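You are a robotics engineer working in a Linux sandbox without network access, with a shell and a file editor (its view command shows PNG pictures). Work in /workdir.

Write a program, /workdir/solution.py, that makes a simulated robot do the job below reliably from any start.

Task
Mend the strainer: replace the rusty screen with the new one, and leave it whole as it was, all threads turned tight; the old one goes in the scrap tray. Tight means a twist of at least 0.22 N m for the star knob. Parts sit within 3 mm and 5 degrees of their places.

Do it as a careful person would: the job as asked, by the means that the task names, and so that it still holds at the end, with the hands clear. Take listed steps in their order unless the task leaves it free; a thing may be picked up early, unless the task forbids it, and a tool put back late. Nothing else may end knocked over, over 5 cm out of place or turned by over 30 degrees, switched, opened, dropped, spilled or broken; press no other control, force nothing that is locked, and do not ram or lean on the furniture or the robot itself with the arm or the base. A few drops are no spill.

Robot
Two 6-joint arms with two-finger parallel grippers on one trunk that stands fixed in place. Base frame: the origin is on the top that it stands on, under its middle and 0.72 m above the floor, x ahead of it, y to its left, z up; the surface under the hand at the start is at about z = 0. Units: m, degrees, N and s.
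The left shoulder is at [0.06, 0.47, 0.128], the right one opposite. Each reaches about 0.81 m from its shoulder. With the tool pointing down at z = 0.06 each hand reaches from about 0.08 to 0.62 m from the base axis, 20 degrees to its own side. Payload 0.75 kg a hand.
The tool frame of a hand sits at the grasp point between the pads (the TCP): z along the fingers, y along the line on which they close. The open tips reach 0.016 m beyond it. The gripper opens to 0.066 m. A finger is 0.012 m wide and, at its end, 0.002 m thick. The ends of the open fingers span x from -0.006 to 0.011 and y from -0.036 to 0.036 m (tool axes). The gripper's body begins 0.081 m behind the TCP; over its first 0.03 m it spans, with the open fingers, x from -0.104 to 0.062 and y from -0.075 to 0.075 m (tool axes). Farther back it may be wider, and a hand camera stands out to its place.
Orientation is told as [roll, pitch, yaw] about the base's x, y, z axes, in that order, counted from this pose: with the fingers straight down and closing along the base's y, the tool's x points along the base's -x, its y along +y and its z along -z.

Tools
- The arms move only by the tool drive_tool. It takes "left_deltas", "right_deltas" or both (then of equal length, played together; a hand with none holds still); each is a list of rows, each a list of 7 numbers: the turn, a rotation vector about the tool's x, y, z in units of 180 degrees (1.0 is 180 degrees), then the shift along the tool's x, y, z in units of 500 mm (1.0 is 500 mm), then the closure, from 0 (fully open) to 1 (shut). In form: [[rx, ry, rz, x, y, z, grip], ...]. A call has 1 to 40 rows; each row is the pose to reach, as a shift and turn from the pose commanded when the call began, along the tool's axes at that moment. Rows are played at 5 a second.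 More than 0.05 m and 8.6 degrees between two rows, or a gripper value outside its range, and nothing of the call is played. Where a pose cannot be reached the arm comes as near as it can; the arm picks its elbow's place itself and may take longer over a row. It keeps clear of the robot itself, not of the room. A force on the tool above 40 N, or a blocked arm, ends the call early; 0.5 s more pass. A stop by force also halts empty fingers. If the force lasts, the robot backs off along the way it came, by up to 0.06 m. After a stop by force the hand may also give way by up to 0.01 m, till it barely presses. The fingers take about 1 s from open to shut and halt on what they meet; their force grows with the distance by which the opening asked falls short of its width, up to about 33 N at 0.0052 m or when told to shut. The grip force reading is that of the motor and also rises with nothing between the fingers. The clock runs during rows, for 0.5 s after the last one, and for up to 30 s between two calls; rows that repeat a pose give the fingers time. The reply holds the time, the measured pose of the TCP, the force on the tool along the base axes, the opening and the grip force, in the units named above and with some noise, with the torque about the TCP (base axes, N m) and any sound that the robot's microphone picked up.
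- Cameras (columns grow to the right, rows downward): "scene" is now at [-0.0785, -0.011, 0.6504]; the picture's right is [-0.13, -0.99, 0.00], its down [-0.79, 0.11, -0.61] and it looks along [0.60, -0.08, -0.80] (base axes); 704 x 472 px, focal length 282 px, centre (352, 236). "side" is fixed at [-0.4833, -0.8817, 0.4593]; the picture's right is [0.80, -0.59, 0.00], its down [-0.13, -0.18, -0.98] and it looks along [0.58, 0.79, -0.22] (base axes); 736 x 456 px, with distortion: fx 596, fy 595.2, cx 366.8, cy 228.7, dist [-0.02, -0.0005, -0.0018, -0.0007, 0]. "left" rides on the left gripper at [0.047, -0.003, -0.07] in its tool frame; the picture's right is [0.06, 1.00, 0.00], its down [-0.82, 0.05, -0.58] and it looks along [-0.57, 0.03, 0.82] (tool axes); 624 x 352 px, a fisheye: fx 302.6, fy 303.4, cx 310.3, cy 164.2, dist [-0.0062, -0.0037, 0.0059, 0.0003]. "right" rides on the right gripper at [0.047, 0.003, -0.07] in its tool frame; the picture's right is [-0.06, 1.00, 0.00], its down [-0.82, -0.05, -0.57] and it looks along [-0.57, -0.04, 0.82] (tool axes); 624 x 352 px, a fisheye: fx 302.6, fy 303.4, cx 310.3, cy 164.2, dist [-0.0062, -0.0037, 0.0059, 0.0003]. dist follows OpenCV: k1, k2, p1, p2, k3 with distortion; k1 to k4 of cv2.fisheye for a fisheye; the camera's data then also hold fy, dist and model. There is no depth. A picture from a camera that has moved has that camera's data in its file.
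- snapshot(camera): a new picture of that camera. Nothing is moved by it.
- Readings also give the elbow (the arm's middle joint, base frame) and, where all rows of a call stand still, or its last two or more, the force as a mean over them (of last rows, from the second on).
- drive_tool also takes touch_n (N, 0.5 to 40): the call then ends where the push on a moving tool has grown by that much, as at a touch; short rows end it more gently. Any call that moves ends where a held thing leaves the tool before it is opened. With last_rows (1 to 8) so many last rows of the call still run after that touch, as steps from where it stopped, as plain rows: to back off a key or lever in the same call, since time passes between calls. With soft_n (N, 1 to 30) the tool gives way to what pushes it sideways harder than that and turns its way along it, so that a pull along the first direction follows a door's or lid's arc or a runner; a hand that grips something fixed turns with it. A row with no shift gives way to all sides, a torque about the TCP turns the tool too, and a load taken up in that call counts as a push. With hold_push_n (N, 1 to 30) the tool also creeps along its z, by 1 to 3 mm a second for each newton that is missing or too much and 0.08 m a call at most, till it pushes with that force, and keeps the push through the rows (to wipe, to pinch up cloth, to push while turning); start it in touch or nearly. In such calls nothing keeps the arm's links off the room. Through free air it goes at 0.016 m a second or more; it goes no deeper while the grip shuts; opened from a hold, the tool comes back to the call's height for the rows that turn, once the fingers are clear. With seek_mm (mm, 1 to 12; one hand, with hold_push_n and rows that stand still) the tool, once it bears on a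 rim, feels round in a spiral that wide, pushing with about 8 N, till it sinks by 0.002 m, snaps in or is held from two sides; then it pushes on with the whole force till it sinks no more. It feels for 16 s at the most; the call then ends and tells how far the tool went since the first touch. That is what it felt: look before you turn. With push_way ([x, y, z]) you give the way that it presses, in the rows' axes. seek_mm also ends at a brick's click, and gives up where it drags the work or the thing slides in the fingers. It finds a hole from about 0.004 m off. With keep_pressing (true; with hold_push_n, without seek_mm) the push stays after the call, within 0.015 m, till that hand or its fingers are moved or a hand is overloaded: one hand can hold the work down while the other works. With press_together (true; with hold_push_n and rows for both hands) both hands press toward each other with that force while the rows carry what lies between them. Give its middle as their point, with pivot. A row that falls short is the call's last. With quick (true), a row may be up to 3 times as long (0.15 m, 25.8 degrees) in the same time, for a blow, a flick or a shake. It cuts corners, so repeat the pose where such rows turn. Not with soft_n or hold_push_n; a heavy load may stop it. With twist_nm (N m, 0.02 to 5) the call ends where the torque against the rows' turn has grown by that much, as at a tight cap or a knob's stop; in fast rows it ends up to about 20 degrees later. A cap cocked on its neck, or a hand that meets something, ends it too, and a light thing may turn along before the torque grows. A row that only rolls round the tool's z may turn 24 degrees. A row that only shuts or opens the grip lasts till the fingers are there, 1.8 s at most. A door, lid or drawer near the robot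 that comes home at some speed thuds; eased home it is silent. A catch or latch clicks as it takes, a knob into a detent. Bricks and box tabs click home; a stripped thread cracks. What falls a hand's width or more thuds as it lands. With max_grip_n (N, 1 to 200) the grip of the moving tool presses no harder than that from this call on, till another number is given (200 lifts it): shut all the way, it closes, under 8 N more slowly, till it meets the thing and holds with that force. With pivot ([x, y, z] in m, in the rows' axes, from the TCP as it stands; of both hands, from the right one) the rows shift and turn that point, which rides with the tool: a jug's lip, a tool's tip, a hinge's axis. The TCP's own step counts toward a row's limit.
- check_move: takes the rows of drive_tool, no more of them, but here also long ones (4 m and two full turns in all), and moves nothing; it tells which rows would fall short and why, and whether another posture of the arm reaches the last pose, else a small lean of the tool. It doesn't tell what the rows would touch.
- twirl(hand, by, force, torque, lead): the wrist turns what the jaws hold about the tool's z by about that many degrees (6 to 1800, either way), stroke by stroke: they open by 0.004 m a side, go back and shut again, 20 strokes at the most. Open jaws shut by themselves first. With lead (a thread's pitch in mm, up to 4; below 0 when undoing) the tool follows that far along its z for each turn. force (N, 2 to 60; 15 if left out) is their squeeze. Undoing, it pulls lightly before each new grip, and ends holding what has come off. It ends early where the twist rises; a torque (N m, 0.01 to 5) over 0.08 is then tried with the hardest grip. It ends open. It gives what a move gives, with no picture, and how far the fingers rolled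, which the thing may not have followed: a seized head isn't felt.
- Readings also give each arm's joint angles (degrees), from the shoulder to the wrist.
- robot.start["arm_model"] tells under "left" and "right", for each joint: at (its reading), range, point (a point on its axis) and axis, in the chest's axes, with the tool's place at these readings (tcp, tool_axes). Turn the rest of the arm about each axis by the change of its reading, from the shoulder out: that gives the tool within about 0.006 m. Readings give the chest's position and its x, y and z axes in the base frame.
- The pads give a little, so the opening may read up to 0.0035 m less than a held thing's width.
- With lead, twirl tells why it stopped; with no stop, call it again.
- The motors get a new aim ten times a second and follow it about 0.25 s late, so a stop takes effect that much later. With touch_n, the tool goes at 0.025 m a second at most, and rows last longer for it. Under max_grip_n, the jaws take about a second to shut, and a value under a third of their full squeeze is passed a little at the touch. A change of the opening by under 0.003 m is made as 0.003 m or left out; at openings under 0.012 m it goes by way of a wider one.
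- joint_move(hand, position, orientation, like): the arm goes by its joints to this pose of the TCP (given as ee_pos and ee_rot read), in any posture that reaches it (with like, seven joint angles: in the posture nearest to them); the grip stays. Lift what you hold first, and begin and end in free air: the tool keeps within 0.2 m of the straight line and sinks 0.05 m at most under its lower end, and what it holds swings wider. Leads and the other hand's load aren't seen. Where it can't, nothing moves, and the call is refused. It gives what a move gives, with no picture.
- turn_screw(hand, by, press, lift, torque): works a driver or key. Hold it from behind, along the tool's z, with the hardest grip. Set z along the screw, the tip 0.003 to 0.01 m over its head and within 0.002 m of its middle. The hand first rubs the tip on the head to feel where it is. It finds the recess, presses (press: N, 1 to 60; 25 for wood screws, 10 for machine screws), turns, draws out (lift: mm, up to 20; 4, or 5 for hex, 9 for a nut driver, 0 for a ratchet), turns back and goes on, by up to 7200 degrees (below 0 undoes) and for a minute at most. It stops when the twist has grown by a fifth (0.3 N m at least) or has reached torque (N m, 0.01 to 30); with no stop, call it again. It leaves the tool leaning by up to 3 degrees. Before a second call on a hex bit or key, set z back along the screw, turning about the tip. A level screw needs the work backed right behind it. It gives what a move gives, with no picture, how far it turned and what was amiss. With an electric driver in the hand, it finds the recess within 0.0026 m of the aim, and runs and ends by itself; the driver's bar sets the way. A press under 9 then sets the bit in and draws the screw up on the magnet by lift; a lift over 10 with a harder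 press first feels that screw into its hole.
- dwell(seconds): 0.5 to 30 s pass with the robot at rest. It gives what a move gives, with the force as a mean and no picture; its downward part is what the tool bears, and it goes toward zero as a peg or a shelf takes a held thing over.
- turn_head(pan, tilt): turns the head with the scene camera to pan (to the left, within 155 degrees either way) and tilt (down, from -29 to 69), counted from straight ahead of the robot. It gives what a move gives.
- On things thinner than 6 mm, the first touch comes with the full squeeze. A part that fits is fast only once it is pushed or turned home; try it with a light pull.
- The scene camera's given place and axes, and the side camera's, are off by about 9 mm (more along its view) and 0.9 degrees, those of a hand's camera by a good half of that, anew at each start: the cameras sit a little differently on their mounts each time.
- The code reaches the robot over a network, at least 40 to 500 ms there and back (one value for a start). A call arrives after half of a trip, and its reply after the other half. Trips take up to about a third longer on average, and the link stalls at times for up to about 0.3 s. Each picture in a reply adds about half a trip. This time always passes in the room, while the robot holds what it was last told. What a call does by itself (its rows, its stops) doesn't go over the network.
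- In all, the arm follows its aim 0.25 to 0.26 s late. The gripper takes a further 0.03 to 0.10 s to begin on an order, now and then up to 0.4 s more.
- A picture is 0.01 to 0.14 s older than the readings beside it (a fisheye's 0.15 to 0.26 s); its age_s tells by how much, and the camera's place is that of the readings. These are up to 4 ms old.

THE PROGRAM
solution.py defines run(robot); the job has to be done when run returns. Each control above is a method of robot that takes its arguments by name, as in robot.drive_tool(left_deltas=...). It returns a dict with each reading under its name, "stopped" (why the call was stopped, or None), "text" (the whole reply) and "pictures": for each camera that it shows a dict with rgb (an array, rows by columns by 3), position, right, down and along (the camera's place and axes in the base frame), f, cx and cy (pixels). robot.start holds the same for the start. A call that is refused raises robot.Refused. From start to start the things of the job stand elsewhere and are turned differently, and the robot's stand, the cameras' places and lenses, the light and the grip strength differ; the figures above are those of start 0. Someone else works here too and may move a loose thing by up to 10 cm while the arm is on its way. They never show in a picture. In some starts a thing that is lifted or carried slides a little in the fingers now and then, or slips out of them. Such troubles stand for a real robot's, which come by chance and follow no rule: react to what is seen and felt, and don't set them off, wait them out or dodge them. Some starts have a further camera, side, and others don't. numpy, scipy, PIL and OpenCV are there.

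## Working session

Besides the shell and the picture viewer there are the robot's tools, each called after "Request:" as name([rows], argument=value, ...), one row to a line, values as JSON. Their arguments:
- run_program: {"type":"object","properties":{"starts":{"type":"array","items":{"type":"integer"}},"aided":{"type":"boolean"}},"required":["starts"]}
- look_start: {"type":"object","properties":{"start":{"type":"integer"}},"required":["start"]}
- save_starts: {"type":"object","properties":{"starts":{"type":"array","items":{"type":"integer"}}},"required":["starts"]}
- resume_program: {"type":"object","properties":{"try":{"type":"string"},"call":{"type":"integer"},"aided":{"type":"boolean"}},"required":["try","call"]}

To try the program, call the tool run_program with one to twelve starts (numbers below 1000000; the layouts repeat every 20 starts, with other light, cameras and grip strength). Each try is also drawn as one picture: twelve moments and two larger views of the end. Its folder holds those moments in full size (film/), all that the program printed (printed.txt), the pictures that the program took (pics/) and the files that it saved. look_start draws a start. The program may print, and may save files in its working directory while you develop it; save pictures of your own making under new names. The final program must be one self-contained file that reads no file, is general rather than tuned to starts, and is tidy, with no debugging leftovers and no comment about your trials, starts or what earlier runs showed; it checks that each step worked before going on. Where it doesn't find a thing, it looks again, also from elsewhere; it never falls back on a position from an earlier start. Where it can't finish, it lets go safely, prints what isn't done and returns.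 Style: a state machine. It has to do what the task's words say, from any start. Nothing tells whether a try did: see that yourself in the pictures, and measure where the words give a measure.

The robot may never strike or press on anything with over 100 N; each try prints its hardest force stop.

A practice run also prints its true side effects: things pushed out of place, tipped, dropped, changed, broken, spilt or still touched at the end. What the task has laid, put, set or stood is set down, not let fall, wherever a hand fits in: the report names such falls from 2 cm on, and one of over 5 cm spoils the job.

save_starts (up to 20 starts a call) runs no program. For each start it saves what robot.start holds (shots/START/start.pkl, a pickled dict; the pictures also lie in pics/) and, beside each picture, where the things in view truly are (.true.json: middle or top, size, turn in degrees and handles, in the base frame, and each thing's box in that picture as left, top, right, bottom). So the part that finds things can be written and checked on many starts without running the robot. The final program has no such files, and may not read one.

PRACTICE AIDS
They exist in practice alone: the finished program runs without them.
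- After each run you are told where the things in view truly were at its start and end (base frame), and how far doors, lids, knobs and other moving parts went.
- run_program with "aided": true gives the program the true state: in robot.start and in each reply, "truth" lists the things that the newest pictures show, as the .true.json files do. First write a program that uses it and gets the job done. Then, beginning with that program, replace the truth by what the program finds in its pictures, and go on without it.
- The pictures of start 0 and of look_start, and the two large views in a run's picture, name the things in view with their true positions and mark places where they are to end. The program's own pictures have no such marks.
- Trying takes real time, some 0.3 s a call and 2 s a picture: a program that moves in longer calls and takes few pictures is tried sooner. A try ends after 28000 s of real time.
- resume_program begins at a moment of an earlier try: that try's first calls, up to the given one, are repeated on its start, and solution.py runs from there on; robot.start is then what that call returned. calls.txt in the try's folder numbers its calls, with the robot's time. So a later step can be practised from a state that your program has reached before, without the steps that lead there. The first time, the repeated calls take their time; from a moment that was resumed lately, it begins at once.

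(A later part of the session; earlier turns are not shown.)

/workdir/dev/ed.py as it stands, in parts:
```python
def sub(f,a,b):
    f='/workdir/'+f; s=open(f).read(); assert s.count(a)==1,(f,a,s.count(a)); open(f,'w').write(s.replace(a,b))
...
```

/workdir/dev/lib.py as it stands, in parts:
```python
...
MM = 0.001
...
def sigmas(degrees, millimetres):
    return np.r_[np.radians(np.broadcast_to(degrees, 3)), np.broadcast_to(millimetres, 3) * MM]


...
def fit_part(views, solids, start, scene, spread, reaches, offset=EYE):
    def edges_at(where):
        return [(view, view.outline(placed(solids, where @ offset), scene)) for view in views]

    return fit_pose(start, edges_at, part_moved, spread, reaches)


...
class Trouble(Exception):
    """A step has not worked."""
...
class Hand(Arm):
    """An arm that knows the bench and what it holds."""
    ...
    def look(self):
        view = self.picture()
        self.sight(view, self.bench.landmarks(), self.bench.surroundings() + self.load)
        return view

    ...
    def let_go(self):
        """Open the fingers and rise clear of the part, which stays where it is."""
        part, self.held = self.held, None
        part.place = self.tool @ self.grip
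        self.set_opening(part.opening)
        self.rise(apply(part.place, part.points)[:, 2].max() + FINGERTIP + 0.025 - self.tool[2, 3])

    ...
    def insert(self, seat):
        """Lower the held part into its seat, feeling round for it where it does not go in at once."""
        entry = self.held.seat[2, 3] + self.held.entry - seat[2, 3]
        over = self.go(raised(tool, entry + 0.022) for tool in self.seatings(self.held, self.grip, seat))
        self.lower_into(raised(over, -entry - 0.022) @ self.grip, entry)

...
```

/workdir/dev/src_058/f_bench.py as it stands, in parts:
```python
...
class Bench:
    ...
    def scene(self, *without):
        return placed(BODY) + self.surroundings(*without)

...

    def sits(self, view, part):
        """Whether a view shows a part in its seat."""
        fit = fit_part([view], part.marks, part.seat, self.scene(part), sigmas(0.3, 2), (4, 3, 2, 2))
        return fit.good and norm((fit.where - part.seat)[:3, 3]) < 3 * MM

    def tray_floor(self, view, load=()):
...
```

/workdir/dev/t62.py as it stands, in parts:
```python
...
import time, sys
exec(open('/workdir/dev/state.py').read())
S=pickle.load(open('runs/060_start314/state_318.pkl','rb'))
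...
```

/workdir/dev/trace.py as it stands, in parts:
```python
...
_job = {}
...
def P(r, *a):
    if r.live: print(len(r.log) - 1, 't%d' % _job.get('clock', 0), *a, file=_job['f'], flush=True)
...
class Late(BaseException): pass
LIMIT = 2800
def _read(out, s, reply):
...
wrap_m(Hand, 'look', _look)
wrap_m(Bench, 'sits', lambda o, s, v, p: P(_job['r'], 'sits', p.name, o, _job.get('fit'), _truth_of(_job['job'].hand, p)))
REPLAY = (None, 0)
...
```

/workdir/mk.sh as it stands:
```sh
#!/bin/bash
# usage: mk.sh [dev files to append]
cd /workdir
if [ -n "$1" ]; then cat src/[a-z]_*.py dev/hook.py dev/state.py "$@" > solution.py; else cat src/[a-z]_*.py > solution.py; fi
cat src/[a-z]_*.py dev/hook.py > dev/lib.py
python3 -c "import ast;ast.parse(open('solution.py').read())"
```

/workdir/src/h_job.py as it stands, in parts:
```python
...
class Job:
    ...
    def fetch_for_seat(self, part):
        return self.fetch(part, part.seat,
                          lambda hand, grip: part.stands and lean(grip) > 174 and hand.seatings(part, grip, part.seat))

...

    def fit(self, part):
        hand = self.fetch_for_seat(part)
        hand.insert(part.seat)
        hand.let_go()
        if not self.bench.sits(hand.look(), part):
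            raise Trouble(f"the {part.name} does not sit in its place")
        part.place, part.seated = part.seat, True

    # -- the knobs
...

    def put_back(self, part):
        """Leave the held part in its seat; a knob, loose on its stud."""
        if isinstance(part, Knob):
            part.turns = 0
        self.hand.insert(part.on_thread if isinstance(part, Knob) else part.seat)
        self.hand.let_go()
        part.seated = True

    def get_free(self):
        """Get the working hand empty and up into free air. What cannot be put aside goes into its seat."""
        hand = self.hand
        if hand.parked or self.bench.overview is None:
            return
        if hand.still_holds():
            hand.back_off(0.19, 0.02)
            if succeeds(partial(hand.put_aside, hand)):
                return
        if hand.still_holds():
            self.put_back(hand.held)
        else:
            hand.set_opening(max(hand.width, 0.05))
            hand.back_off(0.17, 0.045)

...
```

```bash
cd /workdir && python3 - <<'E'
import sys
sys.path.insert(0,'/workdir/dev')
from ed import *
sub('src/h_job.py','''        if isinstance(part, Knob):
            part.turns = 0
        self.hand.insert(part.on_thread if isinstance(part, Knob) else part.seat)
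        self.hand.let_go()
        part.seated = True
''','''        seat = part.seat
        if isinstance(part, Knob):
            part.turns = 0
            seat = part.on_thread
        self.hand.insert(seat)
        self.hand.let_go()
        part.place, part.seated = seat, True
''')
E
cat > dev/e30.py <<'E'
# ---- dev: putting aside fails twice for every part, and the first fitting fails too; the bar is gripped low
_n = {}
_hover = Hand.hover
def hover(s, *a):
    k = ('hover', s.held.name, _job.get('step', 0)); _n[k] = _n.get(k, 0) + 1
    if _n[k] <= (2 if k[2] < 6 else 1) and k[2] not in (2, 7, 10): raise Trouble('FORCED hover ' + k[1])
    return _hover(s, *a)
Hand.hover = hover
_lower = Hand.lower_into
def lower_into(s, *a):
    k = ('lower', s.held.name, _job.get('step', 0)); _n[k] = _n.get(k, 0) + 1
    if _n[k] == 1 and k[2] in (6, 8, 9): raise Trouble('FORCED lower ' + k[1])
    return _lower(s, *a)
Hand.lower_into = lower_into
_clamp_bar = clamp_bar
def clamp_bar():
    p = _clamp_bar(); p.grip_height = 0.0155; return p
E
./mk.sh dev/trace.py dev/e30.py; python3 dev/lint.py
```

```text
unknown attrs {'turn_head', 'drive_tool', 'dwell', 'joint_move', 'Enum', 'snapshot'}
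unknown names set()
unused set()
unused local edges {'eye'}
long []
```

Request:
run_program(starts=[314,306], aided=true)

```text
start 314: the program ran to its end; ended at 1602 s after 721 calls; force stops 0; side effects: none; picture: runs/062_start314/film.png
truly, at the start (base frame, m): new screen middle [0.346, 0.163, 0.034], turned -25.0 degrees; strainer cover middle [0.2, 0.0, 0.075], turned -90.0 degrees; clamp bar middle [0.2, 0.0, 0.1], turned -90.0 degrees; star knob middle [0.2, 0.056, 0.118], turned -90.0 degrees; star knob middle [0.2, -0.056, 0.118], turned -90.0 degrees; scrap tray top [0.29, -0.225, 0.004], turned -90.0 degrees; leaflet middle [0.494, -0.104, 0.133], turned -84.0 degrees; scrap tray middle [0.29, -0.225, 0.015], turned -90.0 degrees; burner cap middle [0.16, -0.36, 0.009], turned -102.0 degrees
truly, at the end (base frame, m): new screen middle [0.2, 0.0, 0.05], turned -36.0 degrees; strainer cover middle [0.201, 0.0, 0.075], turned -90.0 degrees; clamp bar middle [0.2, -0.001, 0.1], turned -91.0 degrees; star knob middle [0.2, 0.056, 0.119], turned -90.0 degrees; star knob middle [0.2, -0.056, 0.119], turned -140.0 degrees; rusty screen middle [0.291, -0.223, 0.038], turned -120.0 degrees; scrap tray top [0.29, -0.225, 0.004], turned -90.0 degrees; burner cap middle [0.16, -0.36, 0.009], turned -102.0 degrees; scrap tray middle [0.29, -0.225, 0.015], turned -90.0 degrees
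72 trouble: FORCED hover right star knob
73 trouble: FORCED hover right star knob
193 trouble: FORCED hover clamp bar
194 trouble: FORCED hover clamp bar
228 trouble: FORCED hover cover
229 trouble: FORCED hover cover
276 trouble: FORCED hover rusty screen
277 trouble: FORCED hover rusty screen
333 trouble: FORCED lower new screen
334 trouble: FORCED hover new screen
425 trouble: FORCED lower clamp bar
426 trouble: FORCED hover clamp bar
497 trouble: FORCED lower left star knob
498 trouble: FORCED hover left star knob
calls 722 clock 1602.0 real 1407 cpu 119

start 306: the program ran to its end; ended at 2486 s after 968 calls; force stops 0; side effects: none; picture: runs/062_start306/film.png
truly, at the start (base frame, m): new screen middle [0.165, 0.168, 0.034], turned 9.0 degrees; strainer cover middle [0.1, 0.05, 0.075], turned -90.0 degrees; clamp bar middle [0.1, 0.05, 0.1], turned -90.0 degrees; star knob middle [0.1, 0.106, 0.118], turned -90.0 degrees; star knob middle [0.1, -0.006, 0.118], turned -90.0 degrees; scrap tray top [0.19, -0.175, 0.004], turned -90.0 degrees; leaflet middle [0.331, 0.158, 0.133], turned -83.0 degrees; burner cap middle [0.06, -0.31, 0.009], turned -102.0 degrees; scrap tray middle [0.19, -0.175, 0.015], turned -90.0 degrees
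truly, at the end (base frame, m): new screen middle [0.101, 0.051, 0.05], turned 173.0 degrees; strainer cover middle [0.1, 0.05, 0.075], turned -88.0 degrees; clamp bar middle [0.1, 0.049, 0.1], turned 89.0 degrees; star knob middle [0.1, 0.106, 0.119], turned -156.0 degrees; star knob middle [0.1, -0.006, 0.119], turned 36.0 degrees; rusty screen middle [0.194, -0.177, 0.038], turned -114.0 degrees; scrap tray top [0.193, -0.176, 0.004], turned -91.0 degrees; leaflet middle [0.331, 0.158, 0.133], turned -83.0 degrees; burner cap middle [0.06, -0.31, 0.009], turned -102.0 degrees; scrap tray middle [0.193, -0.176, 0.015], turned -91.0 degrees
126 trouble: FORCED hover right star knob
127 trouble: FORCED hover right star knob
267 trouble: FORCED hover clamp bar
268 trouble: FORCED hover clamp bar
308 trouble: FORCED hover cover
309 trouble: FORCED hover cover
357 trouble: FORCED hover rusty screen
358 trouble: FORCED hover rusty screen
424 trouble: FORCED lower new screen
425 trouble: FORCED hover new screen
466 trouble: the right arm was halted: stopped in row 7 (right hand): the held thing left the tool; the commanded pose is now the measured one
583 trouble: FORCED lower clamp bar
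584 trouble: FORCED hover clamp bar
610 trouble: the left arm was halted: stopped in row 8 (left hand): the held thing left the tool; the commanded pose is now the measured one
629 trouble: the left arm was halted: stopped in row 8 (left hand): the held thing left the tool; the commanded pose is now the measured one
703 trouble: FORCED lower left star knob
704 trouble: FORCED hover left star knob
calls 969 clock 2486.1 real 2034 cpu 175
```

```bash
cd /workdir; rm -rf dev/src_062; cp -r src dev/src_062; grep -n "##\|let go\|lift \|located\|tighten" runs/062_start306/trace.txt | cut -c1-190; ./mk.sh dev/trace.py dev/inject.py
```

```text
4:8 t5 ## done: look over the bench
20:23 t68 located right star knob [ -0.1 -56.  118.2] h1 l1 [[0, 56, 118, -90.0, 0], [0, -56, 118, -90.0, 0]]
29:126 t274 lift right star knob grip [-1.   0.  23.5] h90.2 l180.0 w 0.031
30:126 t274 ## trouble: FORCED hover right star knob
31:127 t276 ## trouble: FORCED hover right star knob
37:139 t303 let go [ -0.6 -55.7 180.4] h90.3 l179.7
45:146 t322 located right star knob [ -0.8 -55.5 126. ] h-1 l4 [[0, 56, 118, -90.0, 0], [0, -56, 126, 29.0, 0]]
52:156 t341 lift right star knob grip [ 1.2  0.1 23.5] h89.8 l179.6 w 0.031
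57:162 t356 let go [ 240.1 -237.4   65.1] h-75.1 l179.7
60:163 t356 ## done: unscrew the right star knob
77:180 t409 located left star knob [ -0.5  55.6 118.6] h-1 l3 [[0, 56, 118, -90.0, 0], [240, -238, 12, -15.0, 0]]
86:249 t563 lift left star knob grip [ 0.6 -0.9 23.5] h90.4 l179.7 w 0.031
91:256 t581 let go [ 19.4 202.6  65.6] h-29.6 l179.8
94:257 t581 ## done: unscrew the left star knob
99:267 t606 lift clamp bar grip [ 0.4 -0.2 18.8] h-90.0 l179.8 w 0.0245
100:267 t606 ## trouble: FORCED hover clamp bar
101:268 t608 ## trouble: FORCED hover clamp bar
108:282 t641 let go [  0.2  -1.  151.4] h-90.0 l179.6
113:290 t659 lift clamp bar grip [ 0.7  0.3 18.2] h-90.0 l179.8 w 0.0245
118:296 t674 let go [-115.3  136.9   59. ] h-89.6 l179.3
121:297 t674 ## done: lift off the clamp bar
126:308 t704 lift cover grip [ 0.5  0.3 32.9] h-75.0 l180.0 w 0.0461
127:308 t704 ## trouble: FORCED hover cover
128:309 t706 ## trouble: FORCED hover cover
135:324 t742 let go [ -0.3   0.1 135.6] h-75.2 l179.8
140:332 t759 lift cover grip [ 1.6 -0.7 32.8] h-75.0 l179.7 w 0.0461
145:338 t775 let go [-36.9 179.2  81.5] h-14.3 l178.7
148:339 t775 ## done: lift off the cover
158:347 t801 located scrap tray [  89.7 -224.9   15.1] h-0 l0 [[90, -225, 15, -90.0, 0]]
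164:357 t830 lift rusty screen grip [ 0.1 -1.6 65.7] h-45.0 l179.6 w 0.0346
165:357 t830 ## trouble: FORCED hover rusty screen
166:358 t831 ## trouble: FORCED hover rusty screen
173:374 t870 let go [ -0.6   0.  126.9] h-45.0 l179.7
182:381 t888 located scrap tray [  89.8 -224.9   15.1] h-0 l0 [[90, -225, 15, -90.0, 0]]
188:392 t923 lift rusty screen grip [-0.3 -0.6 63.3] h-44.9 l179.8 w 0.0338
195:400 t943 let go [  90.8 -226.9  115.1] h-60.4 l179.7
205:407 t959 located scrap tray [  89.9 -225.    15.1] h0 l0 [[90, -225, 15, -90.0, 0]]
207:407 t959 ## done: scrap the rusty screen
219:415 t988 located new screen [ 64.2 117.6  33.8] h0 l0 [[65, 118, 34, 9.0, 0]]
225:423 t1010 lift new screen grip [ 0.5  0.2 65.1] h0.2 l179.9 w 0.0338
227:424 t1015 ## trouble: FORCED lower new screen
228:425 t1016 ## trouble: FORCED hover new screen
235:433 t1035 let go [  1.9   2.  124.1] h0.2 l179.6
240:443 t1061 lift new screen grip [ 0.5  0.5 65.3] h-0.2 l179.9 w 0.0338
245:449 t1082 let go [ -58.4 -140.2  108.2] h-105.0 l179.9
258:455 t1105 located new screen [ -58.5 -141.2   34.2] h-105 l0 [[-59, -141, 34, -95.0, 0]]
264:465 t1131 lift new screen grip [ 0.6 -0.4 64.4] h0.0 l179.4 w 0.0338
265:466 t1137 ## trouble: the right arm was halted: stopped in row 7 (right hand): the held thing left the tool; the commanded pose is now the measured one
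292:487 t1218 located new screen [  -6.2 -163.4   17. ] h-172 l90 [[-7, -163, 18, 98.0, 90]]
298:497 t1246 lift new screen grip [35.4  0.  23.9] h-144.6 l114.4 w 0.0338
303:503 t1268 let go [ -63.  -179.8  114.2] h-0.0 l123.7
311:510 t1285 located new screen [ -65.2 -178.7   34.2] h120 l0 [[-65, -178, 34, 9.0, 0]]
317:519 t1308 lift new screen grip [-0.6 -0.1 65.9] h74.8 l179.8 w 0.0338
324:537 t1362 let go [  0.1   0.7 123. ] h-0.1 l179.7
327:538 t1362 ## done: put in the new screen
337:546 t1390 located cover [-37.9 180.9  19.1] h60 l0 [[-38, 181, 19, -28.0, 0]]
343:555 t1416 lift cover grip [-0.3  0.2 32.8] h-75.4 l179.7 w 0.0457
350:565 t1443 let go [ -1.6   1.9 136.5] h-75.5 l179.9
353:566 t1443 ## done: put on the cover
363:573 t1463 located clamp bar [-117.9  137.4    7. ] h0 l0 [[-118, 137, 7, -90.0, 0]]
369:582 t1487 lift clamp bar grip [ 0.7  0.1 18.6] h-90.0 l180.0 w 0.0245
371:583 t1492 ## trouble: FORCED lower clamp bar
372:584 t1494 ## trouble: FORCED hover clamp bar
379:599 t1529 let go [  0.7  -0.5 151.4] h-90.1 l179.9
384:610 t1553 ## trouble: the left arm was halted: stopped in row 8 (left hand): the held thing left the tool; the commanded pose is now the measured one
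395:621 t1593 located clamp bar [  0.2   0.  100.3] h-0 l2 [[0, 0, 100, -91.0, 0]]
400:629 t1615 ## trouble: the left arm was halted: stopped in row 8 (left hand): the held thing left the tool; the commanded pose is now the measured one
408:638 t1637 located clamp bar [  0.6  -0.4 100. ] h0 l0 [[1, -1, 100, -90.0, 0]]
414:648 t1666 lift clamp bar grip [ 0.2 -0.  17.3] h89.9 l180.0 w 0.0245
419:654 t1683 let go [-101.  -219.4   58.8] h90.6 l179.0
431:661 t1703 located clamp bar [ -99.5 -219.6    7.3] h0 l0 [[-100, -219, 7, -90.0, 0]]
437:670 t1731 lift clamp bar grip [-1.7  0.  19.4] h-90.0 l179.8 w 0.0245
444:685 t1773 let go [ -0.6  -1.8 152.8] h90.3 l179.5
447:686 t1773 ## done: put on the clamp bar
460:694 t1801 located left star knob [ 20.8 200.8  11.4] h-119 l0 [[21, 201, 12, 90.0, 0], [240, -238, 12, -15.0, 0]]
466:702 t1823 lift left star knob grip [-0.6  0.1 20.7] h150.1 l179.8 w 0.031
469:703 t1828 ## trouble: FORCED lower left star knob
470:704 t1829 ## trouble: FORCED hover left star knob
476:719 t1865 let go [  0.3  58.1 179.4] h45.1 l179.7
484:726 t1881 located left star knob [ -0.2  55.5 125.8] h13 l2 [[0, 56, 126, 105.0, 0], [240, -238, 12, -15.0, 0]]
491:735 t1899 lift left star knob grip [-0.1  0.  23.5] h89.9 l179.6 w 0.031
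496:741 t1914 let go [ 41.3 182.8  65.7] h-165.4 l179.7
510:749 t1930 located left star knob [ 41.2 179.8  11.3] h107 l0 [[41, 180, 12, 136.0, 0], [240, -238, 12, -15.0, 0]]
516:758 t1955 lift left star knob grip [-0.3  0.  24.3] h-90.3 l179.8 w 0.031
534:812 t2106 tighten 0.28500000000000003 0.27 [np.float64(2100.0), 0]
536:815 t2112 ## done: screw on the left star knob
549:823 t2138 located right star knob [ 240.  -238.9   11.3] h-164 l0 [[0, 56, 118, -150.0, 0], [240, -238, 12, -15.0, 0]]
555:832 t2161 lift right star knob grip [ 0.   0.1 23. ] h-89.8 l179.7 w 0.031
583:906 t2342 tighten 0.315 0.24000000000000002 [2160, np.float64(1980.0)]
585:909 t2347 ## done: screw on the right star knob
593:916 t2365 located right star knob [ -0.3 -56.5 118.5] h-7 l3 [[0, 56, 118, -150.0, 0], [0, -56, 119, 83.0, 0]]
620:944 t2419 tighten 0.885 0.85 [2160, 2160]
621:946 t2424 ## done: tighten the right star knob
630:954 t2450 located left star knob [ -0.4  55.8 118.3] h-1 l1 [[0, 56, 119, -150.0, 0], [0, -56, 119, 36.0, 0]]
641:965 t2476 tighten 0.89 0.85 [2160, 2160]
642:967 t2480 ## done: tighten the left star knob
644:968 t2486 ## done: take the hands away
```

View /workdir/runs/062_start306/film.png

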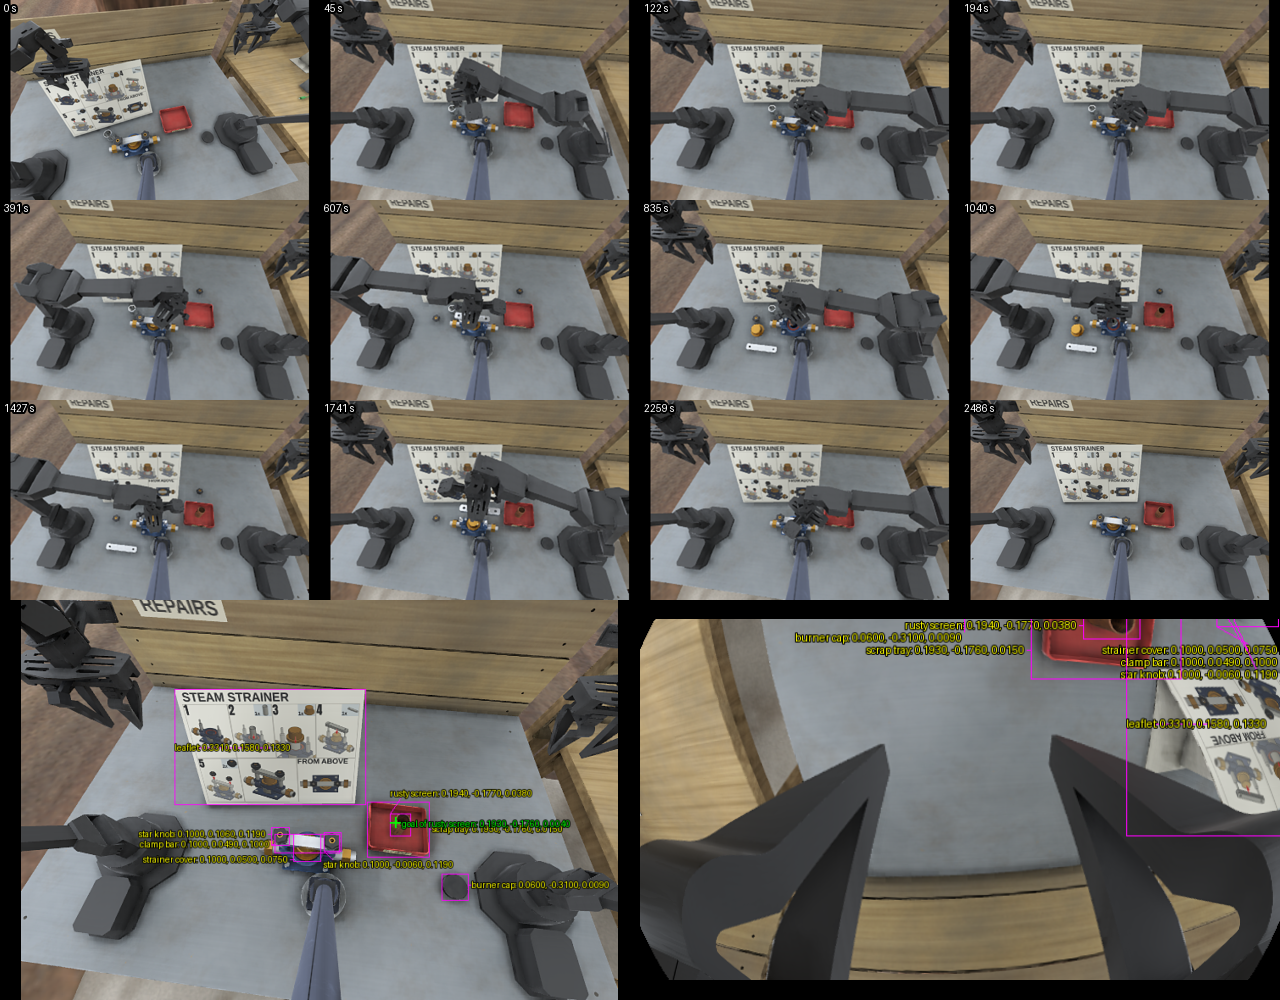

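```bash
cd /workdir && python3 - <<'E'
import sys
sys.path.insert(0,'/workdir/dev')
from ed import *
sub('src/h_job.py','''    def put_back(self, part):
        """Leave the held part in its seat; a knob, loose on its stud."""
        seat = part.seat
        if isinstance(part, Knob):
            part.turns = 0
            seat = part.on_thread
        self.hand.insert(seat)
        self.hand.let_go()
        part.place, part.seated = seat, True

''','')
sub('src/h_job.py','''    def fit(self, part):
        hand = self.fetch_for_seat(part)
        hand.insert(part.seat)
        hand.let_go()
        if not self.bench.sits(hand.look(), part):
            raise Trouble(f"the {part.name} does not sit in its place")
        part.place, part.seated = part.seat, True
''','''    def set_in(self, hand):
        """Leave the held part in its seat; a knob, loose on its stud."""
        part, seat = hand.held, hand.held.seat
        if isinstance(part, Knob):
            part.turns = 0
            seat = part.on_thread
        hand.insert(seat)
        hand.let_go()
        if not self.bench.sits(hand.look(), part, seat):
            raise Trouble(f"the {part.name} does not sit in its place")
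        part.place, part.seated = seat, True

    def fit(self, part):
        if not part.seated:
            self.set_in(self.fetch_for_seat(part))
''')
sub('src/h_job.py','self.put_back(hand.held)','self.set_in(hand)')
sub('src/f_bench.py','''    def sits(self, view, part):
        """Whether a view shows a part in its seat."""
        fit = fit_part([view], part.marks, part.seat, self.scene(part), sigmas(0.3, 2), (4, 3, 2, 2))
        return fit.good and norm((fit.where - part.seat)[:3, 3]) < 3 * MM
''','''    def sits(self, view, part, seat):
        """Whether a view shows a part in a seat."""
        fit = fit_part([view], part.marks, seat, self.scene(part), sigmas(0.3, 2), (4, 3, 2, 2))
        return fit.good and norm((fit.where - seat)[:3, 3]) < 3 * MM
''')
sub('dev/trace.py',"lambda o, s, v, p: P(_job['r'], 'sits'","lambda o, s, v, p, *a: P(_job['r'], 'sits'")
sub('dev/trace.py',"LIMIT = 2800","LIMIT = 3400")
E
./mk.sh; python3 dev/lint.py; ./mk.sh dev/trace.py dev/inject.py
```

```text
unknown attrs {'snapshot', 'joint_move', 'turn_head', 'dwell', 'drive_tool', 'Enum'}
unknown names set()
unused set()
unused local edges {'eye'}
long []
```

Request:
run_program(starts=[150,151,152,153,154,155], aided=true)

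```text
start 150: the program ran to its end; ended at 2184 s after 783 calls; force stops 1, the hardest at 46 N; side effects: none; picture: runs/063_start150/film.png
truly, at the start (base frame, m): new screen middle [0.257, 0.165, 0.034], turned -11.0 degrees; strainer cover middle [0.2, 0.05, 0.075], turned -90.0 degrees; clamp bar middle [0.2, 0.05, 0.1], turned -90.0 degrees; star knob middle [0.2, 0.106, 0.118], turned -90.0 degrees; star knob middle [0.2, -0.006, 0.118], turned -90.0 degrees; scrap tray top [0.29, -0.175, 0.004], turned -90.0 degrees; scrap tray middle [0.29, -0.175, 0.015], turned -90.0 degrees; leaflet middle [0.496, 0.052, 0.133], turned -93.0 degrees; burner cap middle [0.16, -0.31, 0.009], turned -102.0 degrees
truly, at the end (base frame, m): new screen middle [0.201, 0.05, 0.05], turned -14.0 degrees; strainer cover middle [0.2, 0.049, 0.075], turned -91.0 degrees; clamp bar middle [0.2, 0.049, 0.1], turned -91.0 degrees; star knob middle [0.2, 0.106, 0.119], turned -20.0 degrees; star knob middle [0.2, -0.006, 0.119], turned 120.0 degrees; rusty screen middle [0.281, -0.177, 0.038], turned 46.0 degrees; scrap tray top [0.29, -0.175, 0.004], turned -90.0 degrees; burner cap middle [0.16, -0.31, 0.009], turned -102.0 degrees; scrap tray middle [0.29, -0.175, 0.015], turned -90.0 degrees
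75 trouble: the right arm was halted: stopped in row 5 (right hand): the held thing left the tool; the commanded pose is now the measured one
147 trouble: the left arm was halted: stopped in row 9 (left hand): the held thing left the tool; the commanded pose is now the measured one
191 trouble: the left arm was halted: stopped in row 5 (left hand): the force on the tool passed its limit at 46 N (the readings are from after the stop); the commanded pose is now the measured one
360 INJECT rusty screen row 3 of 21
361 trouble: the right arm was halted: injected
418 INJECT new screen row 2 of 18
419 trouble: the left arm was halted: injected
464 INJECT new screen row 5 of 15
465 trouble: the left arm was halted: injected
calls 784 clock 2183.7 real 2098 cpu 351

start 151: the program ran to its end; ended at 3318 s after 1026 calls; force stops 0; side effects: st cover on the floor; picture: runs/063_start151/film.png
truly, at the start (base frame, m): new screen middle [0.089, 0.189, 0.034], turned -154.0 degrees; strainer cover middle [0.15, 0.05, 0.075], turned -90.0 degrees; clamp bar middle [0.15, 0.05, 0.1], turned -90.0 degrees; star knob middle [0.15, 0.106, 0.118], turned -90.0 degrees; star knob middle [0.15, -0.006, 0.118], turned -90.0 degrees; scrap tray top [0.24, -0.175, 0.004], turned -90.0 degrees; leaflet middle [0.454, -0.069, 0.133], turned -85.0 degrees; scrap tray middle [0.24, -0.175, 0.015], turned -90.0 degrees; burner cap middle [0.11, -0.31, 0.009], turned -102.0 degrees
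truly, at the end (base frame, m): new screen middle [0.089, 0.189, 0.034], turned -154.0 degrees; strainer cover middle [-0.503, 0.088, -0.692], turned -31.0 degrees; clamp bar middle [0.371, 0.288, 0.007], turned -90.0 degrees; star knob middle [0.271, 0.269, 0.012], turned -180.0 degrees; star knob middle [0.293, -0.328, 0.012], turned 89.0 degrees; rusty screen middle [0.491, 0.278, 0.034], turned -32.0 degrees; scrap tray top [0.24, -0.175, 0.004], turned -90.0 degrees; burner cap middle [0.11, -0.31, 0.009], turned -102.0 degrees; scrap tray middle [0.24, -0.175, 0.015], turned -90.0 degrees
208 INJECT cover row 3 of 32
209 trouble: the left arm was halted: injected
220 trouble: there is no way to grip the cover
306 trouble: the cover is not to be found
385 trouble: the cover is not to be found
463 trouble: the cover is not to be found
656 trouble: the cover is not to be found
744 trouble: the cover is not to be found
840 trouble: the cover is not to be found
937 trouble: the cover is not to be found
1024 trouble: the cover is not to be found
1026 not done: lift off the cover; scrap the rusty screen; put in the new screen; put on the cover; put on the clamp bar; screw on the left star knob; screw on the right star knob; tighten the right star knob; tighten the left star knob; take the hands away
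calls 1027 clock 3317.5 real 3307 cpu 1033

start 152: the program ran to its end; ended at 2038 s after 763 calls; force stops 0; side effects: none; picture: runs/063_start152/film.png
truly, at the start (base frame, m): new screen middle [0.294, 0.024, 0.034], turned 110.0 degrees; strainer cover middle [0.2, 0.05, 0.075], turned -90.0 degrees; clamp bar middle [0.2, 0.05, 0.1], turned -90.0 degrees; star knob middle [0.2, 0.106, 0.118], turned -90.0 degrees; star knob middle [0.2, -0.006, 0.118], turned -90.0 degrees; scrap tray top [0.29, -0.175, 0.004], turned -90.0 degrees; scrap tray middle [0.29, -0.175, 0.015], turned -90.0 degrees; leaflet middle [0.493, 0.062, 0.133], turned -97.0 degrees; burner cap middle [0.16, -0.31, 0.009], turned -102.0 degrees
truly, at the end (base frame, m): new screen middle [0.2, 0.051, 0.05], turned 110.0 degrees; strainer cover middle [0.199, 0.05, 0.075], turned -90.0 degrees; clamp bar middle [0.199, 0.049, 0.1], turned -91.0 degrees; star knob middle [0.2, 0.106, 0.119], turned 42.0 degrees; star knob middle [0.2, -0.006, 0.119], turned 159.0 degrees; rusty screen middle [0.293, -0.174, 0.022], turned -91.0 degrees; scrap tray top [0.29, -0.175, 0.004], turned -90.0 degrees; burner cap middle [0.16, -0.31, 0.009], turned -102.0 degrees; scrap tray middle [0.29, -0.175, 0.015], turned -90.0 degrees
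70 INJECT right star knob row 1 of 21
71 trouble: the left arm was halted: injected
98 trouble: the left arm was halted: stopped in row 9 (left hand): the held thing left the tool; the commanded pose is now the measured one
139 trouble: the right star knob is not where it was
211 trouble: the right arm was halted: it can go no farther
229 trouble: the left arm was halted: it can go no farther
409 INJECT rusty screen row 0 of 14
410 trouble: the right arm was halted: injected
442 INJECT rusty screen row 1 of 16
443 trouble: the right arm was halted: injected
calls 764 clock 2038.4 real 1949 cpu 320

start 153: the program ran to its end; ended at 2444 s after 858 calls; force stops 3, the hardest at 76 N; side effects: none; picture: runs/063_start153/film.png
truly, at the start (base frame, m): new screen middle [0.12, 0.213, 0.034], turned -5.0 degrees; strainer cover middle [0.15, 0.05, 0.075], turned -90.0 degrees; clamp bar middle [0.15, 0.05, 0.1], turned -90.0 degrees; star knob middle [0.15, 0.106, 0.118], turned -90.0 degrees; star knob middle [0.15, -0.006, 0.118], turned -90.0 degrees; scrap tray top [0.24, -0.175, 0.004], turned -90.0 degrees; leaflet middle [0.426, 0.118, 0.133], turned -91.0 degrees; burner cap middle [0.11, -0.31, 0.009], turned -102.0 degrees; scrap tray middle [0.24, -0.175, 0.015], turned -90.0 degrees
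truly, at the end (base frame, m): new screen middle [0.15, 0.049, 0.05], turned 11.0 degrees; strainer cover middle [0.151, 0.05, 0.075], turned -92.0 degrees; clamp bar middle [0.15, 0.049, 0.1], turned -91.0 degrees; star knob middle [0.15, 0.106, 0.119], turned -26.0 degrees; star knob middle [0.15, -0.006, 0.119], turned -111.0 degrees; rusty screen middle [0.24, -0.172, 0.038], turned -105.0 degrees; scrap tray top [0.24, -0.175, 0.004], turned -90.0 degrees; burner cap middle [0.11, -0.31, 0.009], turned -102.0 degrees; scrap tray middle [0.24, -0.175, 0.015], turned -90.0 degrees; leaflet middle [0.426, 0.118, 0.133], turned -91.0 degrees
87 INJECT right star knob row 1 of 23
88 trouble: the right arm was halted: injected
198 INJECT left star knob row 2 of 17
199 trouble: the left arm was halted: injected
213 trouble: the left arm was halted: stopped in row 8 (left hand): the force on the tool passed its limit at 60 N (the readings are from after the stop); the commanded pose is now the measured one
242 trouble: the left arm was halted: stopped in row 8 (left hand): the force on the tool passed its limit at 50 N (the readings are from after the stop); the commanded pose is now the measured one
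398 trouble: the left arm was halted: stopped in row 6 (left hand): the force on the tool passed its limit at 76 N (the readings are from after the stop); the commanded pose is now the measured one
465 INJECT cover row 9 of 11
466 trouble: the left arm was halted: injected
599 trouble: the clamp bar is not where it was
calls 859 clock 2444.3 real 2491 cpu 513

start 154: the program ran to its end; ended at 1460 s after 638 calls; force stops 0; side effects: none; picture: runs/063_start154/film.png
truly, at the start (base frame, m): new screen middle [0.346, 0.163, 0.034], turned -25.0 degrees; strainer cover middle [0.2, 0.0, 0.075], turned -90.0 degrees; clamp bar middle [0.2, 0.0, 0.1], turned -90.0 degrees; star knob middle [0.2, 0.056, 0.118], turned -90.0 degrees; star knob middle [0.2, -0.056, 0.118], turned -90.0 degrees; scrap tray top [0.29, -0.225, 0.004], turned -90.0 degrees; leaflet middle [0.494, -0.104, 0.133], turned -84.0 degrees; scrap tray middle [0.29, -0.225, 0.015], turned -90.0 degrees; burner cap middle [0.16, -0.36, 0.009], turned -102.0 degrees
truly, at the end (base frame, m): new screen middle [0.201, -0.001, 0.05], turned -45.0 degrees; strainer cover middle [0.201, -0.001, 0.075], turned -89.0 degrees; clamp bar middle [0.2, -0.001, 0.1], turned 89.0 degrees; star knob middle [0.2, 0.056, 0.119], turned -149.0 degrees; star knob middle [0.2, -0.056, 0.119], turned 62.0 degrees; rusty screen middle [0.29, -0.226, 0.038], turned -100.0 degrees; scrap tray top [0.29, -0.225, 0.004], turned -90.0 degrees; burner cap middle [0.16, -0.36, 0.009], turned -102.0 degrees; scrap tray middle [0.29, -0.225, 0.015], turned -90.0 degrees
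184 INJECT clamp bar row 3 of 22
185 trouble: the left arm was halted: injected
264 INJECT new screen row 4 of 16
265 trouble: the left arm was halted: injected
291 INJECT new screen row 0 of 6
292 trouble: the left arm was halted: injected
312 trouble: the new screen is not where it was
calls 639 clock 1459.9 real 1282 cpu 155

start 155: the program ran to its end; ended at 1650 s after 680 calls; force stops 0; side effects: none; picture: runs/063_start155/film.png
truly, at the start (base frame, m): new screen middle [0.189, 0.239, 0.034], turned 109.0 degrees; strainer cover middle [0.2, 0.05, 0.075], turned -90.0 degrees; clamp bar middle [0.2, 0.05, 0.1], turned -90.0 degrees; star knob middle [0.2, 0.106, 0.118], turned -90.0 degrees; star knob middle [0.2, -0.006, 0.118], turned -90.0 degrees; scrap tray top [0.29, -0.175, 0.004], turned -90.0 degrees; scrap tray middle [0.29, -0.175, 0.015], turned -90.0 degrees; leaflet middle [0.518, -0.025, 0.133], turned -78.0 degrees; burner cap middle [0.16, -0.31, 0.009], turned -102.0 degrees
truly, at the end (base frame, m): new screen middle [0.2, 0.051, 0.05], turned 94.0 degrees; strainer cover middle [0.199, 0.049, 0.075], turned 165.0 degrees; clamp bar middle [0.2, 0.049, 0.1], turned -91.0 degrees; star knob middle [0.2, 0.106, 0.119], turned 38.0 degrees; star knob middle [0.2, -0.006, 0.119], turned -98.0 degrees; rusty screen middle [0.289, -0.175, 0.038], turned -105.0 degrees; scrap tray top [0.29, -0.175, 0.004], turned -90.0 degrees; burner cap middle [0.16, -0.31, 0.009], turned -102.0 degrees; scrap tray middle [0.29, -0.175, 0.015], turned -90.0 degrees
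86 INJECT right star knob row 4 of 23
87 trouble: the right arm was halted: injected
269 INJECT cover row 1 of 32
270 trouble: the left arm was halted: injected
291 trouble: the cover is not where it was
322 INJECT rusty screen row 0 of 23
323 trouble: the right arm was halted: injected
calls 681 clock 1650.0 real 1471 cpu 176
```

```bash
cd /workdir; cat dev/tr.sh; dev/tr.sh 063_start153 196 245 | cut -c1-200; echo ......; dev/tr.sh 063_start153 375 402 | cut -c1-200
```

```text
#!/bin/bash
# usage: tr.sh run from to [extra exclude]
awk -v a=$2 -v b=$3 '$1>=a && $1<=b' /workdir/runs/$1/trace.txt | grep -vE " sight | twist | settle ${4:+|$4}" | cut -c1-${W:-170}
197 t480 tug False [ -0.9  57.  147.4] h87.9 l179.6
198 t482 lift left star knob grip [ 0.9 -0.9 23.5] h90.4 l179.6 w 0.0312
198 t482 ## INJECT left star knob row 2 of 17
199 t486 ## trouble: the left arm was halted: injected
202 t493 left go [ 45.6 100.1 255. ] h60.0 l180.0 off [-1.4  2.2  4. ] w 0.0659 [ 66.  -3.  87.   2.  95. 125.]
203 t493 spot left star knob ['[  2.4 148.8   8.3] h103.8 l53.0'] [0.66] [[10, 142, 15, 120.0, 51], [241, -279, 12, 148.0, 0]]
205 t510 left go [-24.3 164.3 110.7] h-30.0 l180.0 off [-0.5  0.1  3.2] w 0.0659 [ 75. -13. 127.   2.  66.  44.]
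207 t515 left go [ 30.3 178.9 110.7] h-120.0 l180.0 off [-0.1 -0.1  1.6] w 0.0659 [ 63. -12. 126.   2.  66. -58.]
208 t515 left go None off False w 0.0659 [ 63. -12. 126.   1.  66. -58.]
208 t515   rate left star knob 2 1.06 [  8.9 142.2  15.2] h113 l53
208 t515 located left star knob [  8.9 142.2  15.2] h113 l53 [[10, 142, 15, 120.0, 51], [241, -279, 12, 148.0, 0]]
208 t515 rough left 57 ('[ 15.1 145.4  26.4] h-51.2 l180.0', np.float64(2.6))
208 t515 rough left 57 ('[ 15.1 145.4  26.4] h-51.2 l180.0', np.float64(2.6))
210 t529 left go [ 15.1 145.4  65.2] h-51.2 l180.0 off [-1.5  1.5  0.1] w 0.0509 [ 69.  -3. 127.   1.  56.  18.]
211 t529 track left star knob [  0.8 146.4   8.2] h113.1 l53.0 [0.45] (21, 0.32) [[10, 142, 15, 120.0, 51], [241, -279, 12, 148.0, 0]]
213 t533 ## trouble: the left arm was halted: stopped in row 8 (left hand): the force on the tool passed its limit at 60 N (the readings are from after the stop); the com
216 t542 left go [ 55.6 309.7 330. ] h-0.9 l180.0 off [-1.7  0.5  0.9] w 0.0509 [ 37. -30.  98.   2. 112.  35.]
217 t542 leaflet [278.3  69.3   0. ] h0.6 l0.0 (156, 0.9) 0.95 [[276, 68, 133, -91.0, 0]]
219 t561 left go [-25.2 163.2 110.6] h-30.0 l180.0 off [ 2.5 -2.2 -4.4] w 0.0659 [ 75. -11. 126.   1.  66.  45.]
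221 t566 left go [ 29.4 177.9 110.6] h-120.0 l180.0 off [-1.1 -1.1  2.6] w 0.0659 [ 64. -12. 126.   1.  66. -57.]
222 t566 left go None off False w 0.0659 [ 63. -12. 126.   1.  66. -57.]
222 t566   rate left star knob 2 0.85 [  9.1 143.3  15.2] h106 l53
222 t566   rate left star knob 2 0.57 [  9.  138.6  15.2] h144 l53
224 t572 left go [ 20.8 181.1 255. ] h-120.0 l180.0 off [-1.3  0.9  0.2] w 0.0659 [ 65. -18. 104.   1.  95. -55.]
225 t572 spot left star knob ['[  2.4 148.6   8.3] h103.8 l53.0', '[-93.1 -10.1   8.3] h-16.2 l53.0'] [0.48] [[10, 142, 15, 120.0, 51], [241, -279, 12, 148.0, 0]]
227 t591 left go [-101.1   25.4  110.7] h-90.0 l180.0 off [ 0.8 -0.5 -3.9] w 0.0659 [91. 11. 99.  1. 71.  1.]
228 t591 left go None off False w 0.0659 [91. 12. 99.  1. 71.  1.]
229 t598 left go [-41.1 -14.6 150.7] h180.0 l180.0 off [ 0.1  0.5 -2.8] w 0.0659 [ 83.  16.  84.   1.  80. -97.]
230 t598 left go None off False w 0.0659 [ 83.  17.  83.   1.  81. -97.]
232 t605 left go [ 40.   56.  218.4] h180.0 l180.0 off [-1.  -1.6  0.1] w 0.0659 [  70.    5.   85.    1.   90. -111.]
234 t610 left go [  0.   96.  218.4] h-90.0 l180.0 off [0.4 0.7 1.5] w 0.0659 [ 74.  -5.  97.   1.  88. -17.]
236 t615 left go [-40.   56.  218.4] h-0.0 l180.0 off [ 0.2 -1.  -1.8] w 0.0659 [82.  2. 90.  1. 89. 81.]
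237 t615 located left star knob [  9.1 143.3  15.2] h106 l53 [[10, 142, 15, 120.0, 51], [241, -279, 12, 148.0, 0]]
237 t615 rough left 68 ('[  9.7 149.8  25.5] h-27.7 l156.0', np.float64(0.7))
237 t615 rough left 68 ('[  9.7 149.8  25.5] h-27.7 l156.0', np.float64(0.7))
239 t644 left go [ 16.7 148.8  65.2] h2.3 l140.0 off [-1.   0.7  2. ] w 0.0509 [ 48.  12. 117.  32.  81.  37.]
240 t644 track left star knob [  0.9 145.2   8.1] h116.1 l52.9 [0.5] (55, 0.71) [[10, 142, 15, 120.0, 51], [241, -279, 12, 148.0, 0]]
242 t649 ## trouble: the left arm was halted: stopped in row 8 (left hand): the force on the tool passed its limit at 50 N (the readings are from after the stop); the com
......
375 t1186 spot left star knob [] [0.26] [[10, 142, 15, 120.0, 51], [241, -279, 12, 148.0, 0]]
377 t1205 right go [-194.6 -340.   255. ] h30.0 l180.0 off [-1.  -4.1  1.4] w 0.0659 [124. -29. 112.  -3.  96.  94.]
378 t1205 spot left star knob ['[ -37.6 -351.1    8.3] h133.8 l53.0', '[  -3.  -286.3    8.3] h163.8 l53.0'] [0.55] [[10, 142, 15, 120.0, 51], [241, -279, 12, 148.0, 0]]
380 t1223 right go [ -63.1 -331.1  110.7] h-30.0 l180.0 off [1.3 2.4 0.5] w 0.0659 [ 83. -28. 139.  -2.  68. 114.]
382 t1231 right go [  11.5 -351.1  110.7] h180.0 l180.0 off [-0.6  0.4 -1. ] w 0.0659 [  59.  -26.  138.   -0.   68. -121.]
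383 t1231 right go None off False w 0.0659 [  59.  -27.  139.   -0.   68. -120.]
385 t1237 right go [  45.  -281.7  110.7] h180.0 l180.0 off [-0.2 -0.2  0.3] w 0.0659 [  61.  -11.  125.   -0.   66. -119.]
387 t1242 right go [   5.  -321.7  110.7] h90.0 l180.0 off [0.7 1.1 2.8] w 0.0659 [ 65. -22. 135.  -1.  66. -25.]
389 t1247 right go [ -35.  -281.7  110.7] h-0.0 l180.0 off [ 0.3  0.9 -1.3] w 0.0659 [ 78. -16. 130.  -1.  66.  78.]
390 t1247 located left star knob [  7.9 142.4  15.1] h117 l53 [[10, 142, 15, 120.0, 51], [241, -279, 12, 148.0, 0]]
390 t1247 rough right 0 []
390 t1247 rough left 49 ('[  3.7 139.4  26.1] h-47.2 l168.0', np.float64(2.3))
391 t1260 right go [  44.6 -410.3  330. ] h-0.9 l180.0 off [-0.3 -5.2  1.9] w 0.0659 [ 37. -32.  99.   0. 112.  39.]
391 t1260 rough left 49 ('[  3.7 139.4  26.1] h-47.2 l168.0', np.float64(2.3))
393 t1269 left go [  2.3 140.8  65.1] h-47.2 l156.0 off [ 1.3  3.8 -1.7] w 0.0507 [ 80. -14. 142. -23.  34.  51.]
394 t1269 track left star knob [  0.  134.5   8.3] h116.6 l53.0 [0.33] (0, 0.0) [[10, 142, 15, 120.0, 51], [241, -279, 12, 148.0, 0]]
398 t1278 ## trouble: the left arm was halted: stopped in row 6 (left hand): the force on the tool passed its limit at 76 N (the readings are from after the stop); the co
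402 t1289 left go [ 43.4 151.8 110.7] h-150.0 l180.0 off [-0.  -1.2 -3.8] w 0.0657 [ 63.  -6. 120.   2.  66. -88.]
```

```bash
cd /workdir && dev/tr.sh 063_start150 145 200 | cut -c1-200
```

```text
145 t431 sink [-0.1 -0.4  0.1] F [0.6, -2.0, 4.3]
147 t436 ## trouble: the left arm was halted: stopped in row 9 (left hand): the held thing left the tool; the commanded pose is now the measured one
151 t449 left go [  5.2 306.  330. ] h-0.3 l180.0 off [-2.7  3.9  4.8] w 0.0503 [ 39. -31.  98.  -0. 110.  38.]
152 t449 leaflet [297.3   3.2   0. ] h-1.7 l0.0 (187, 0.92) 0.95 [[296, 2, 133, -93.0, 0]]
154 t466 right go [-34.6 -76.  218.4] h30.0 l180.0 off [-1.5  1.1 -6.4] w 0.066 [76. 20. 65.  2. 96. 46.]
156 t471 right go [ 20.  -90.6 218.4] h120.0 l180.0 off [ 0.4  2.7 -4.7] w 0.066 [ 68.  21.  63.   2.  97. -51.]
158 t479 right go [-20.  -21.4 218.4] h-60.0 l180.0 off [-0.4 -0.2 -3. ] w 0.066 [ 76.  37.  37.   2. 108. 136.]
160 t503 right go [   1.6 -413.9  330. ] h-0.3 l180.0 off [-2.3 -4.   5.4] w 0.066 [ 34. -31.  97.   3. 114.  34.]
162 t509 left go [-35.8  77.4 255. ] h-30.0 l180.0 off [ 0.6 -0.1  0.3] w 0.066 [75. -0. 85. -1. 93. 45.]
163 t509 spot right star knob ['[  85.7 -124.1    8.3] h43.8 l53.0', '[-58.5  35.7  16.4] h180.0 l90.0', '[-60.9 -22.2  16.4] h180.0 l90.0'] [0.46] [[0, 56, 118, -90.0, 0
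164 t527 left go [  5.2 306.  330. ] h-0.3 l180.0 off [-2.6  3.4  2.9] w 0.066 [ 39. -31.  98.  -0. 110.  38.]
166 t534 right go [  65.7 -167.9  110.7] h60.0 l180.0 off [-0.9  2.  -3.8] w 0.066 [59. 14. 95.  2. 73. -2.]
168 t538 right go [  51.  -113.2  110.7] h-30.0 l180.0 off [-1.2 -0.5 -3.2] w 0.066 [64. 21. 84.  2. 76. 94.]
170 t546 right go [ 120.3 -153.2  110.7] h150.0 l180.0 off [ 0.7  1.3 -0.9] w 0.066 [ 54.  21.  84.   2.  76. -96.]
172 t557 right go [   1.6 -413.9  330. ] h-0.3 l180.0 off [-2.8 -5.   3. ] w 0.066 [ 34. -31.  98.   3. 113.  35.]
174 t564 left go [-87.   35.7 108.3] h-0.0 l180.0 off [-1.6 -1.3 -4.2] w 0.066 [ 84.  10. 101.  -1.  67.  83.]
175 t564 left go None off False w 0.066 [ 84.  10. 102.  -1.  67.  83.]
176 t569 left go [-47.   95.7 148.3] h-90.0 l180.0 off [ 0.4 -0.9 -0.5] w 0.066 [ 76.  -2. 108.  -1.  72. -15.]
178 t577 left go [-47.  -24.3 148.3] h90.0 l180.0 off [-0.8  1.  -7.2] w 0.066 [ 79.  20.  79.  -1.  79. 169.]
179 t577   rate right star knob 3 0.74 [-39.2  20.2  16.4] h0 l90
181 t584 left go [-84.1 -42.2 108.3] h30.0 l180.0 off [ 1.  -1.8 -4.1] w 0.066 [ 84.  24.  80.  -1.  74. 114.]
182 t584 left go None off False w 0.066 [ 84.  24.  80.  -1.  74. 114.]
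183 t590 left go [-79.4  29.7 148.3] h-60.0 l180.0 off [-0.7 -0.8  3.2] w 0.066 [83.  8. 94. -1. 75. 22.]
185 t597 left go [  2.5 -52.2 148.3] h150.0 l180.0 off [ 1.6  0.2 -1.3] w 0.066 [  74.   28.   66.   -1.   84. -136.]
186 t597 located right star knob [-39.2  20.2  16.4] h0 l90 [[0, 56, 118, -90.0, 0], [105, -374, 16, 60.0, 90]]
186 t597 rough left 2 ('[-46.9  23.3  24.1] h150.3 l140.0', np.float64(0.2))
186 t597 rough left 2 ('[-46.9  23.3  24.1] h150.3 l140.0', np.float64(0.2))
188 t610 left go [-49.8  18.1  62.9] h150.3 l140.0 off [ 0.8  1.3 -0.7] w 0.051 [ 95.  11. 121. -56.  43. -76.]
189 t610 track right star knob [-28.1  11.3  16.4] h0.3 l90.0 [0.21] (13, 0.35) [[0, 56, 118, -90.0, 0], [105, -374, 16, 60.0, 90]]
191 t614 ## trouble: the left arm was halted: stopped in row 5 (left hand): the force on the tool passed its limit at 46 N (the readings are from after the stop); the com
196 t630 left go [-79.6  11.3 108.3] h-0.0 l180.0 off [ 0.1  0.4 -1.2] w 0.066 [83. 14. 96. -1. 69. 83.]
197 t630 left go None off False w 0.066 [83. 14. 96. -1. 68. 83.]
197 t630 left go None off False w 0.066 [83. 14. 96. -1. 68. 83.]
197 t630 left go None off False w 0.066 [83. 14. 96. -1. 68. 83.]
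198 t636 left go [-39.6  91.3 188.3] h-90.0 l180.0 off [-0.   0.9  3.1] w 0.066 [ 74.  -3. 101.  -1.  80. -16.]
199 t636 left go None off False w 0.066 [ 74.  -3. 101.  -1.  80. -16.]
199 t636   rate right star knob 2 0.60 [-38.9  12.8  16.5] h1 l90
199 t636   rate right star knob 2 0.53 [-38.1  23.3  16.4] h8 l90
200 t645 left go [  5.2 306.  330. ] h-0.3 l180.0 off [-0.6  4.4  0.9] w 0.066 [ 38. -31.  99.   0. 110.  38.]
```

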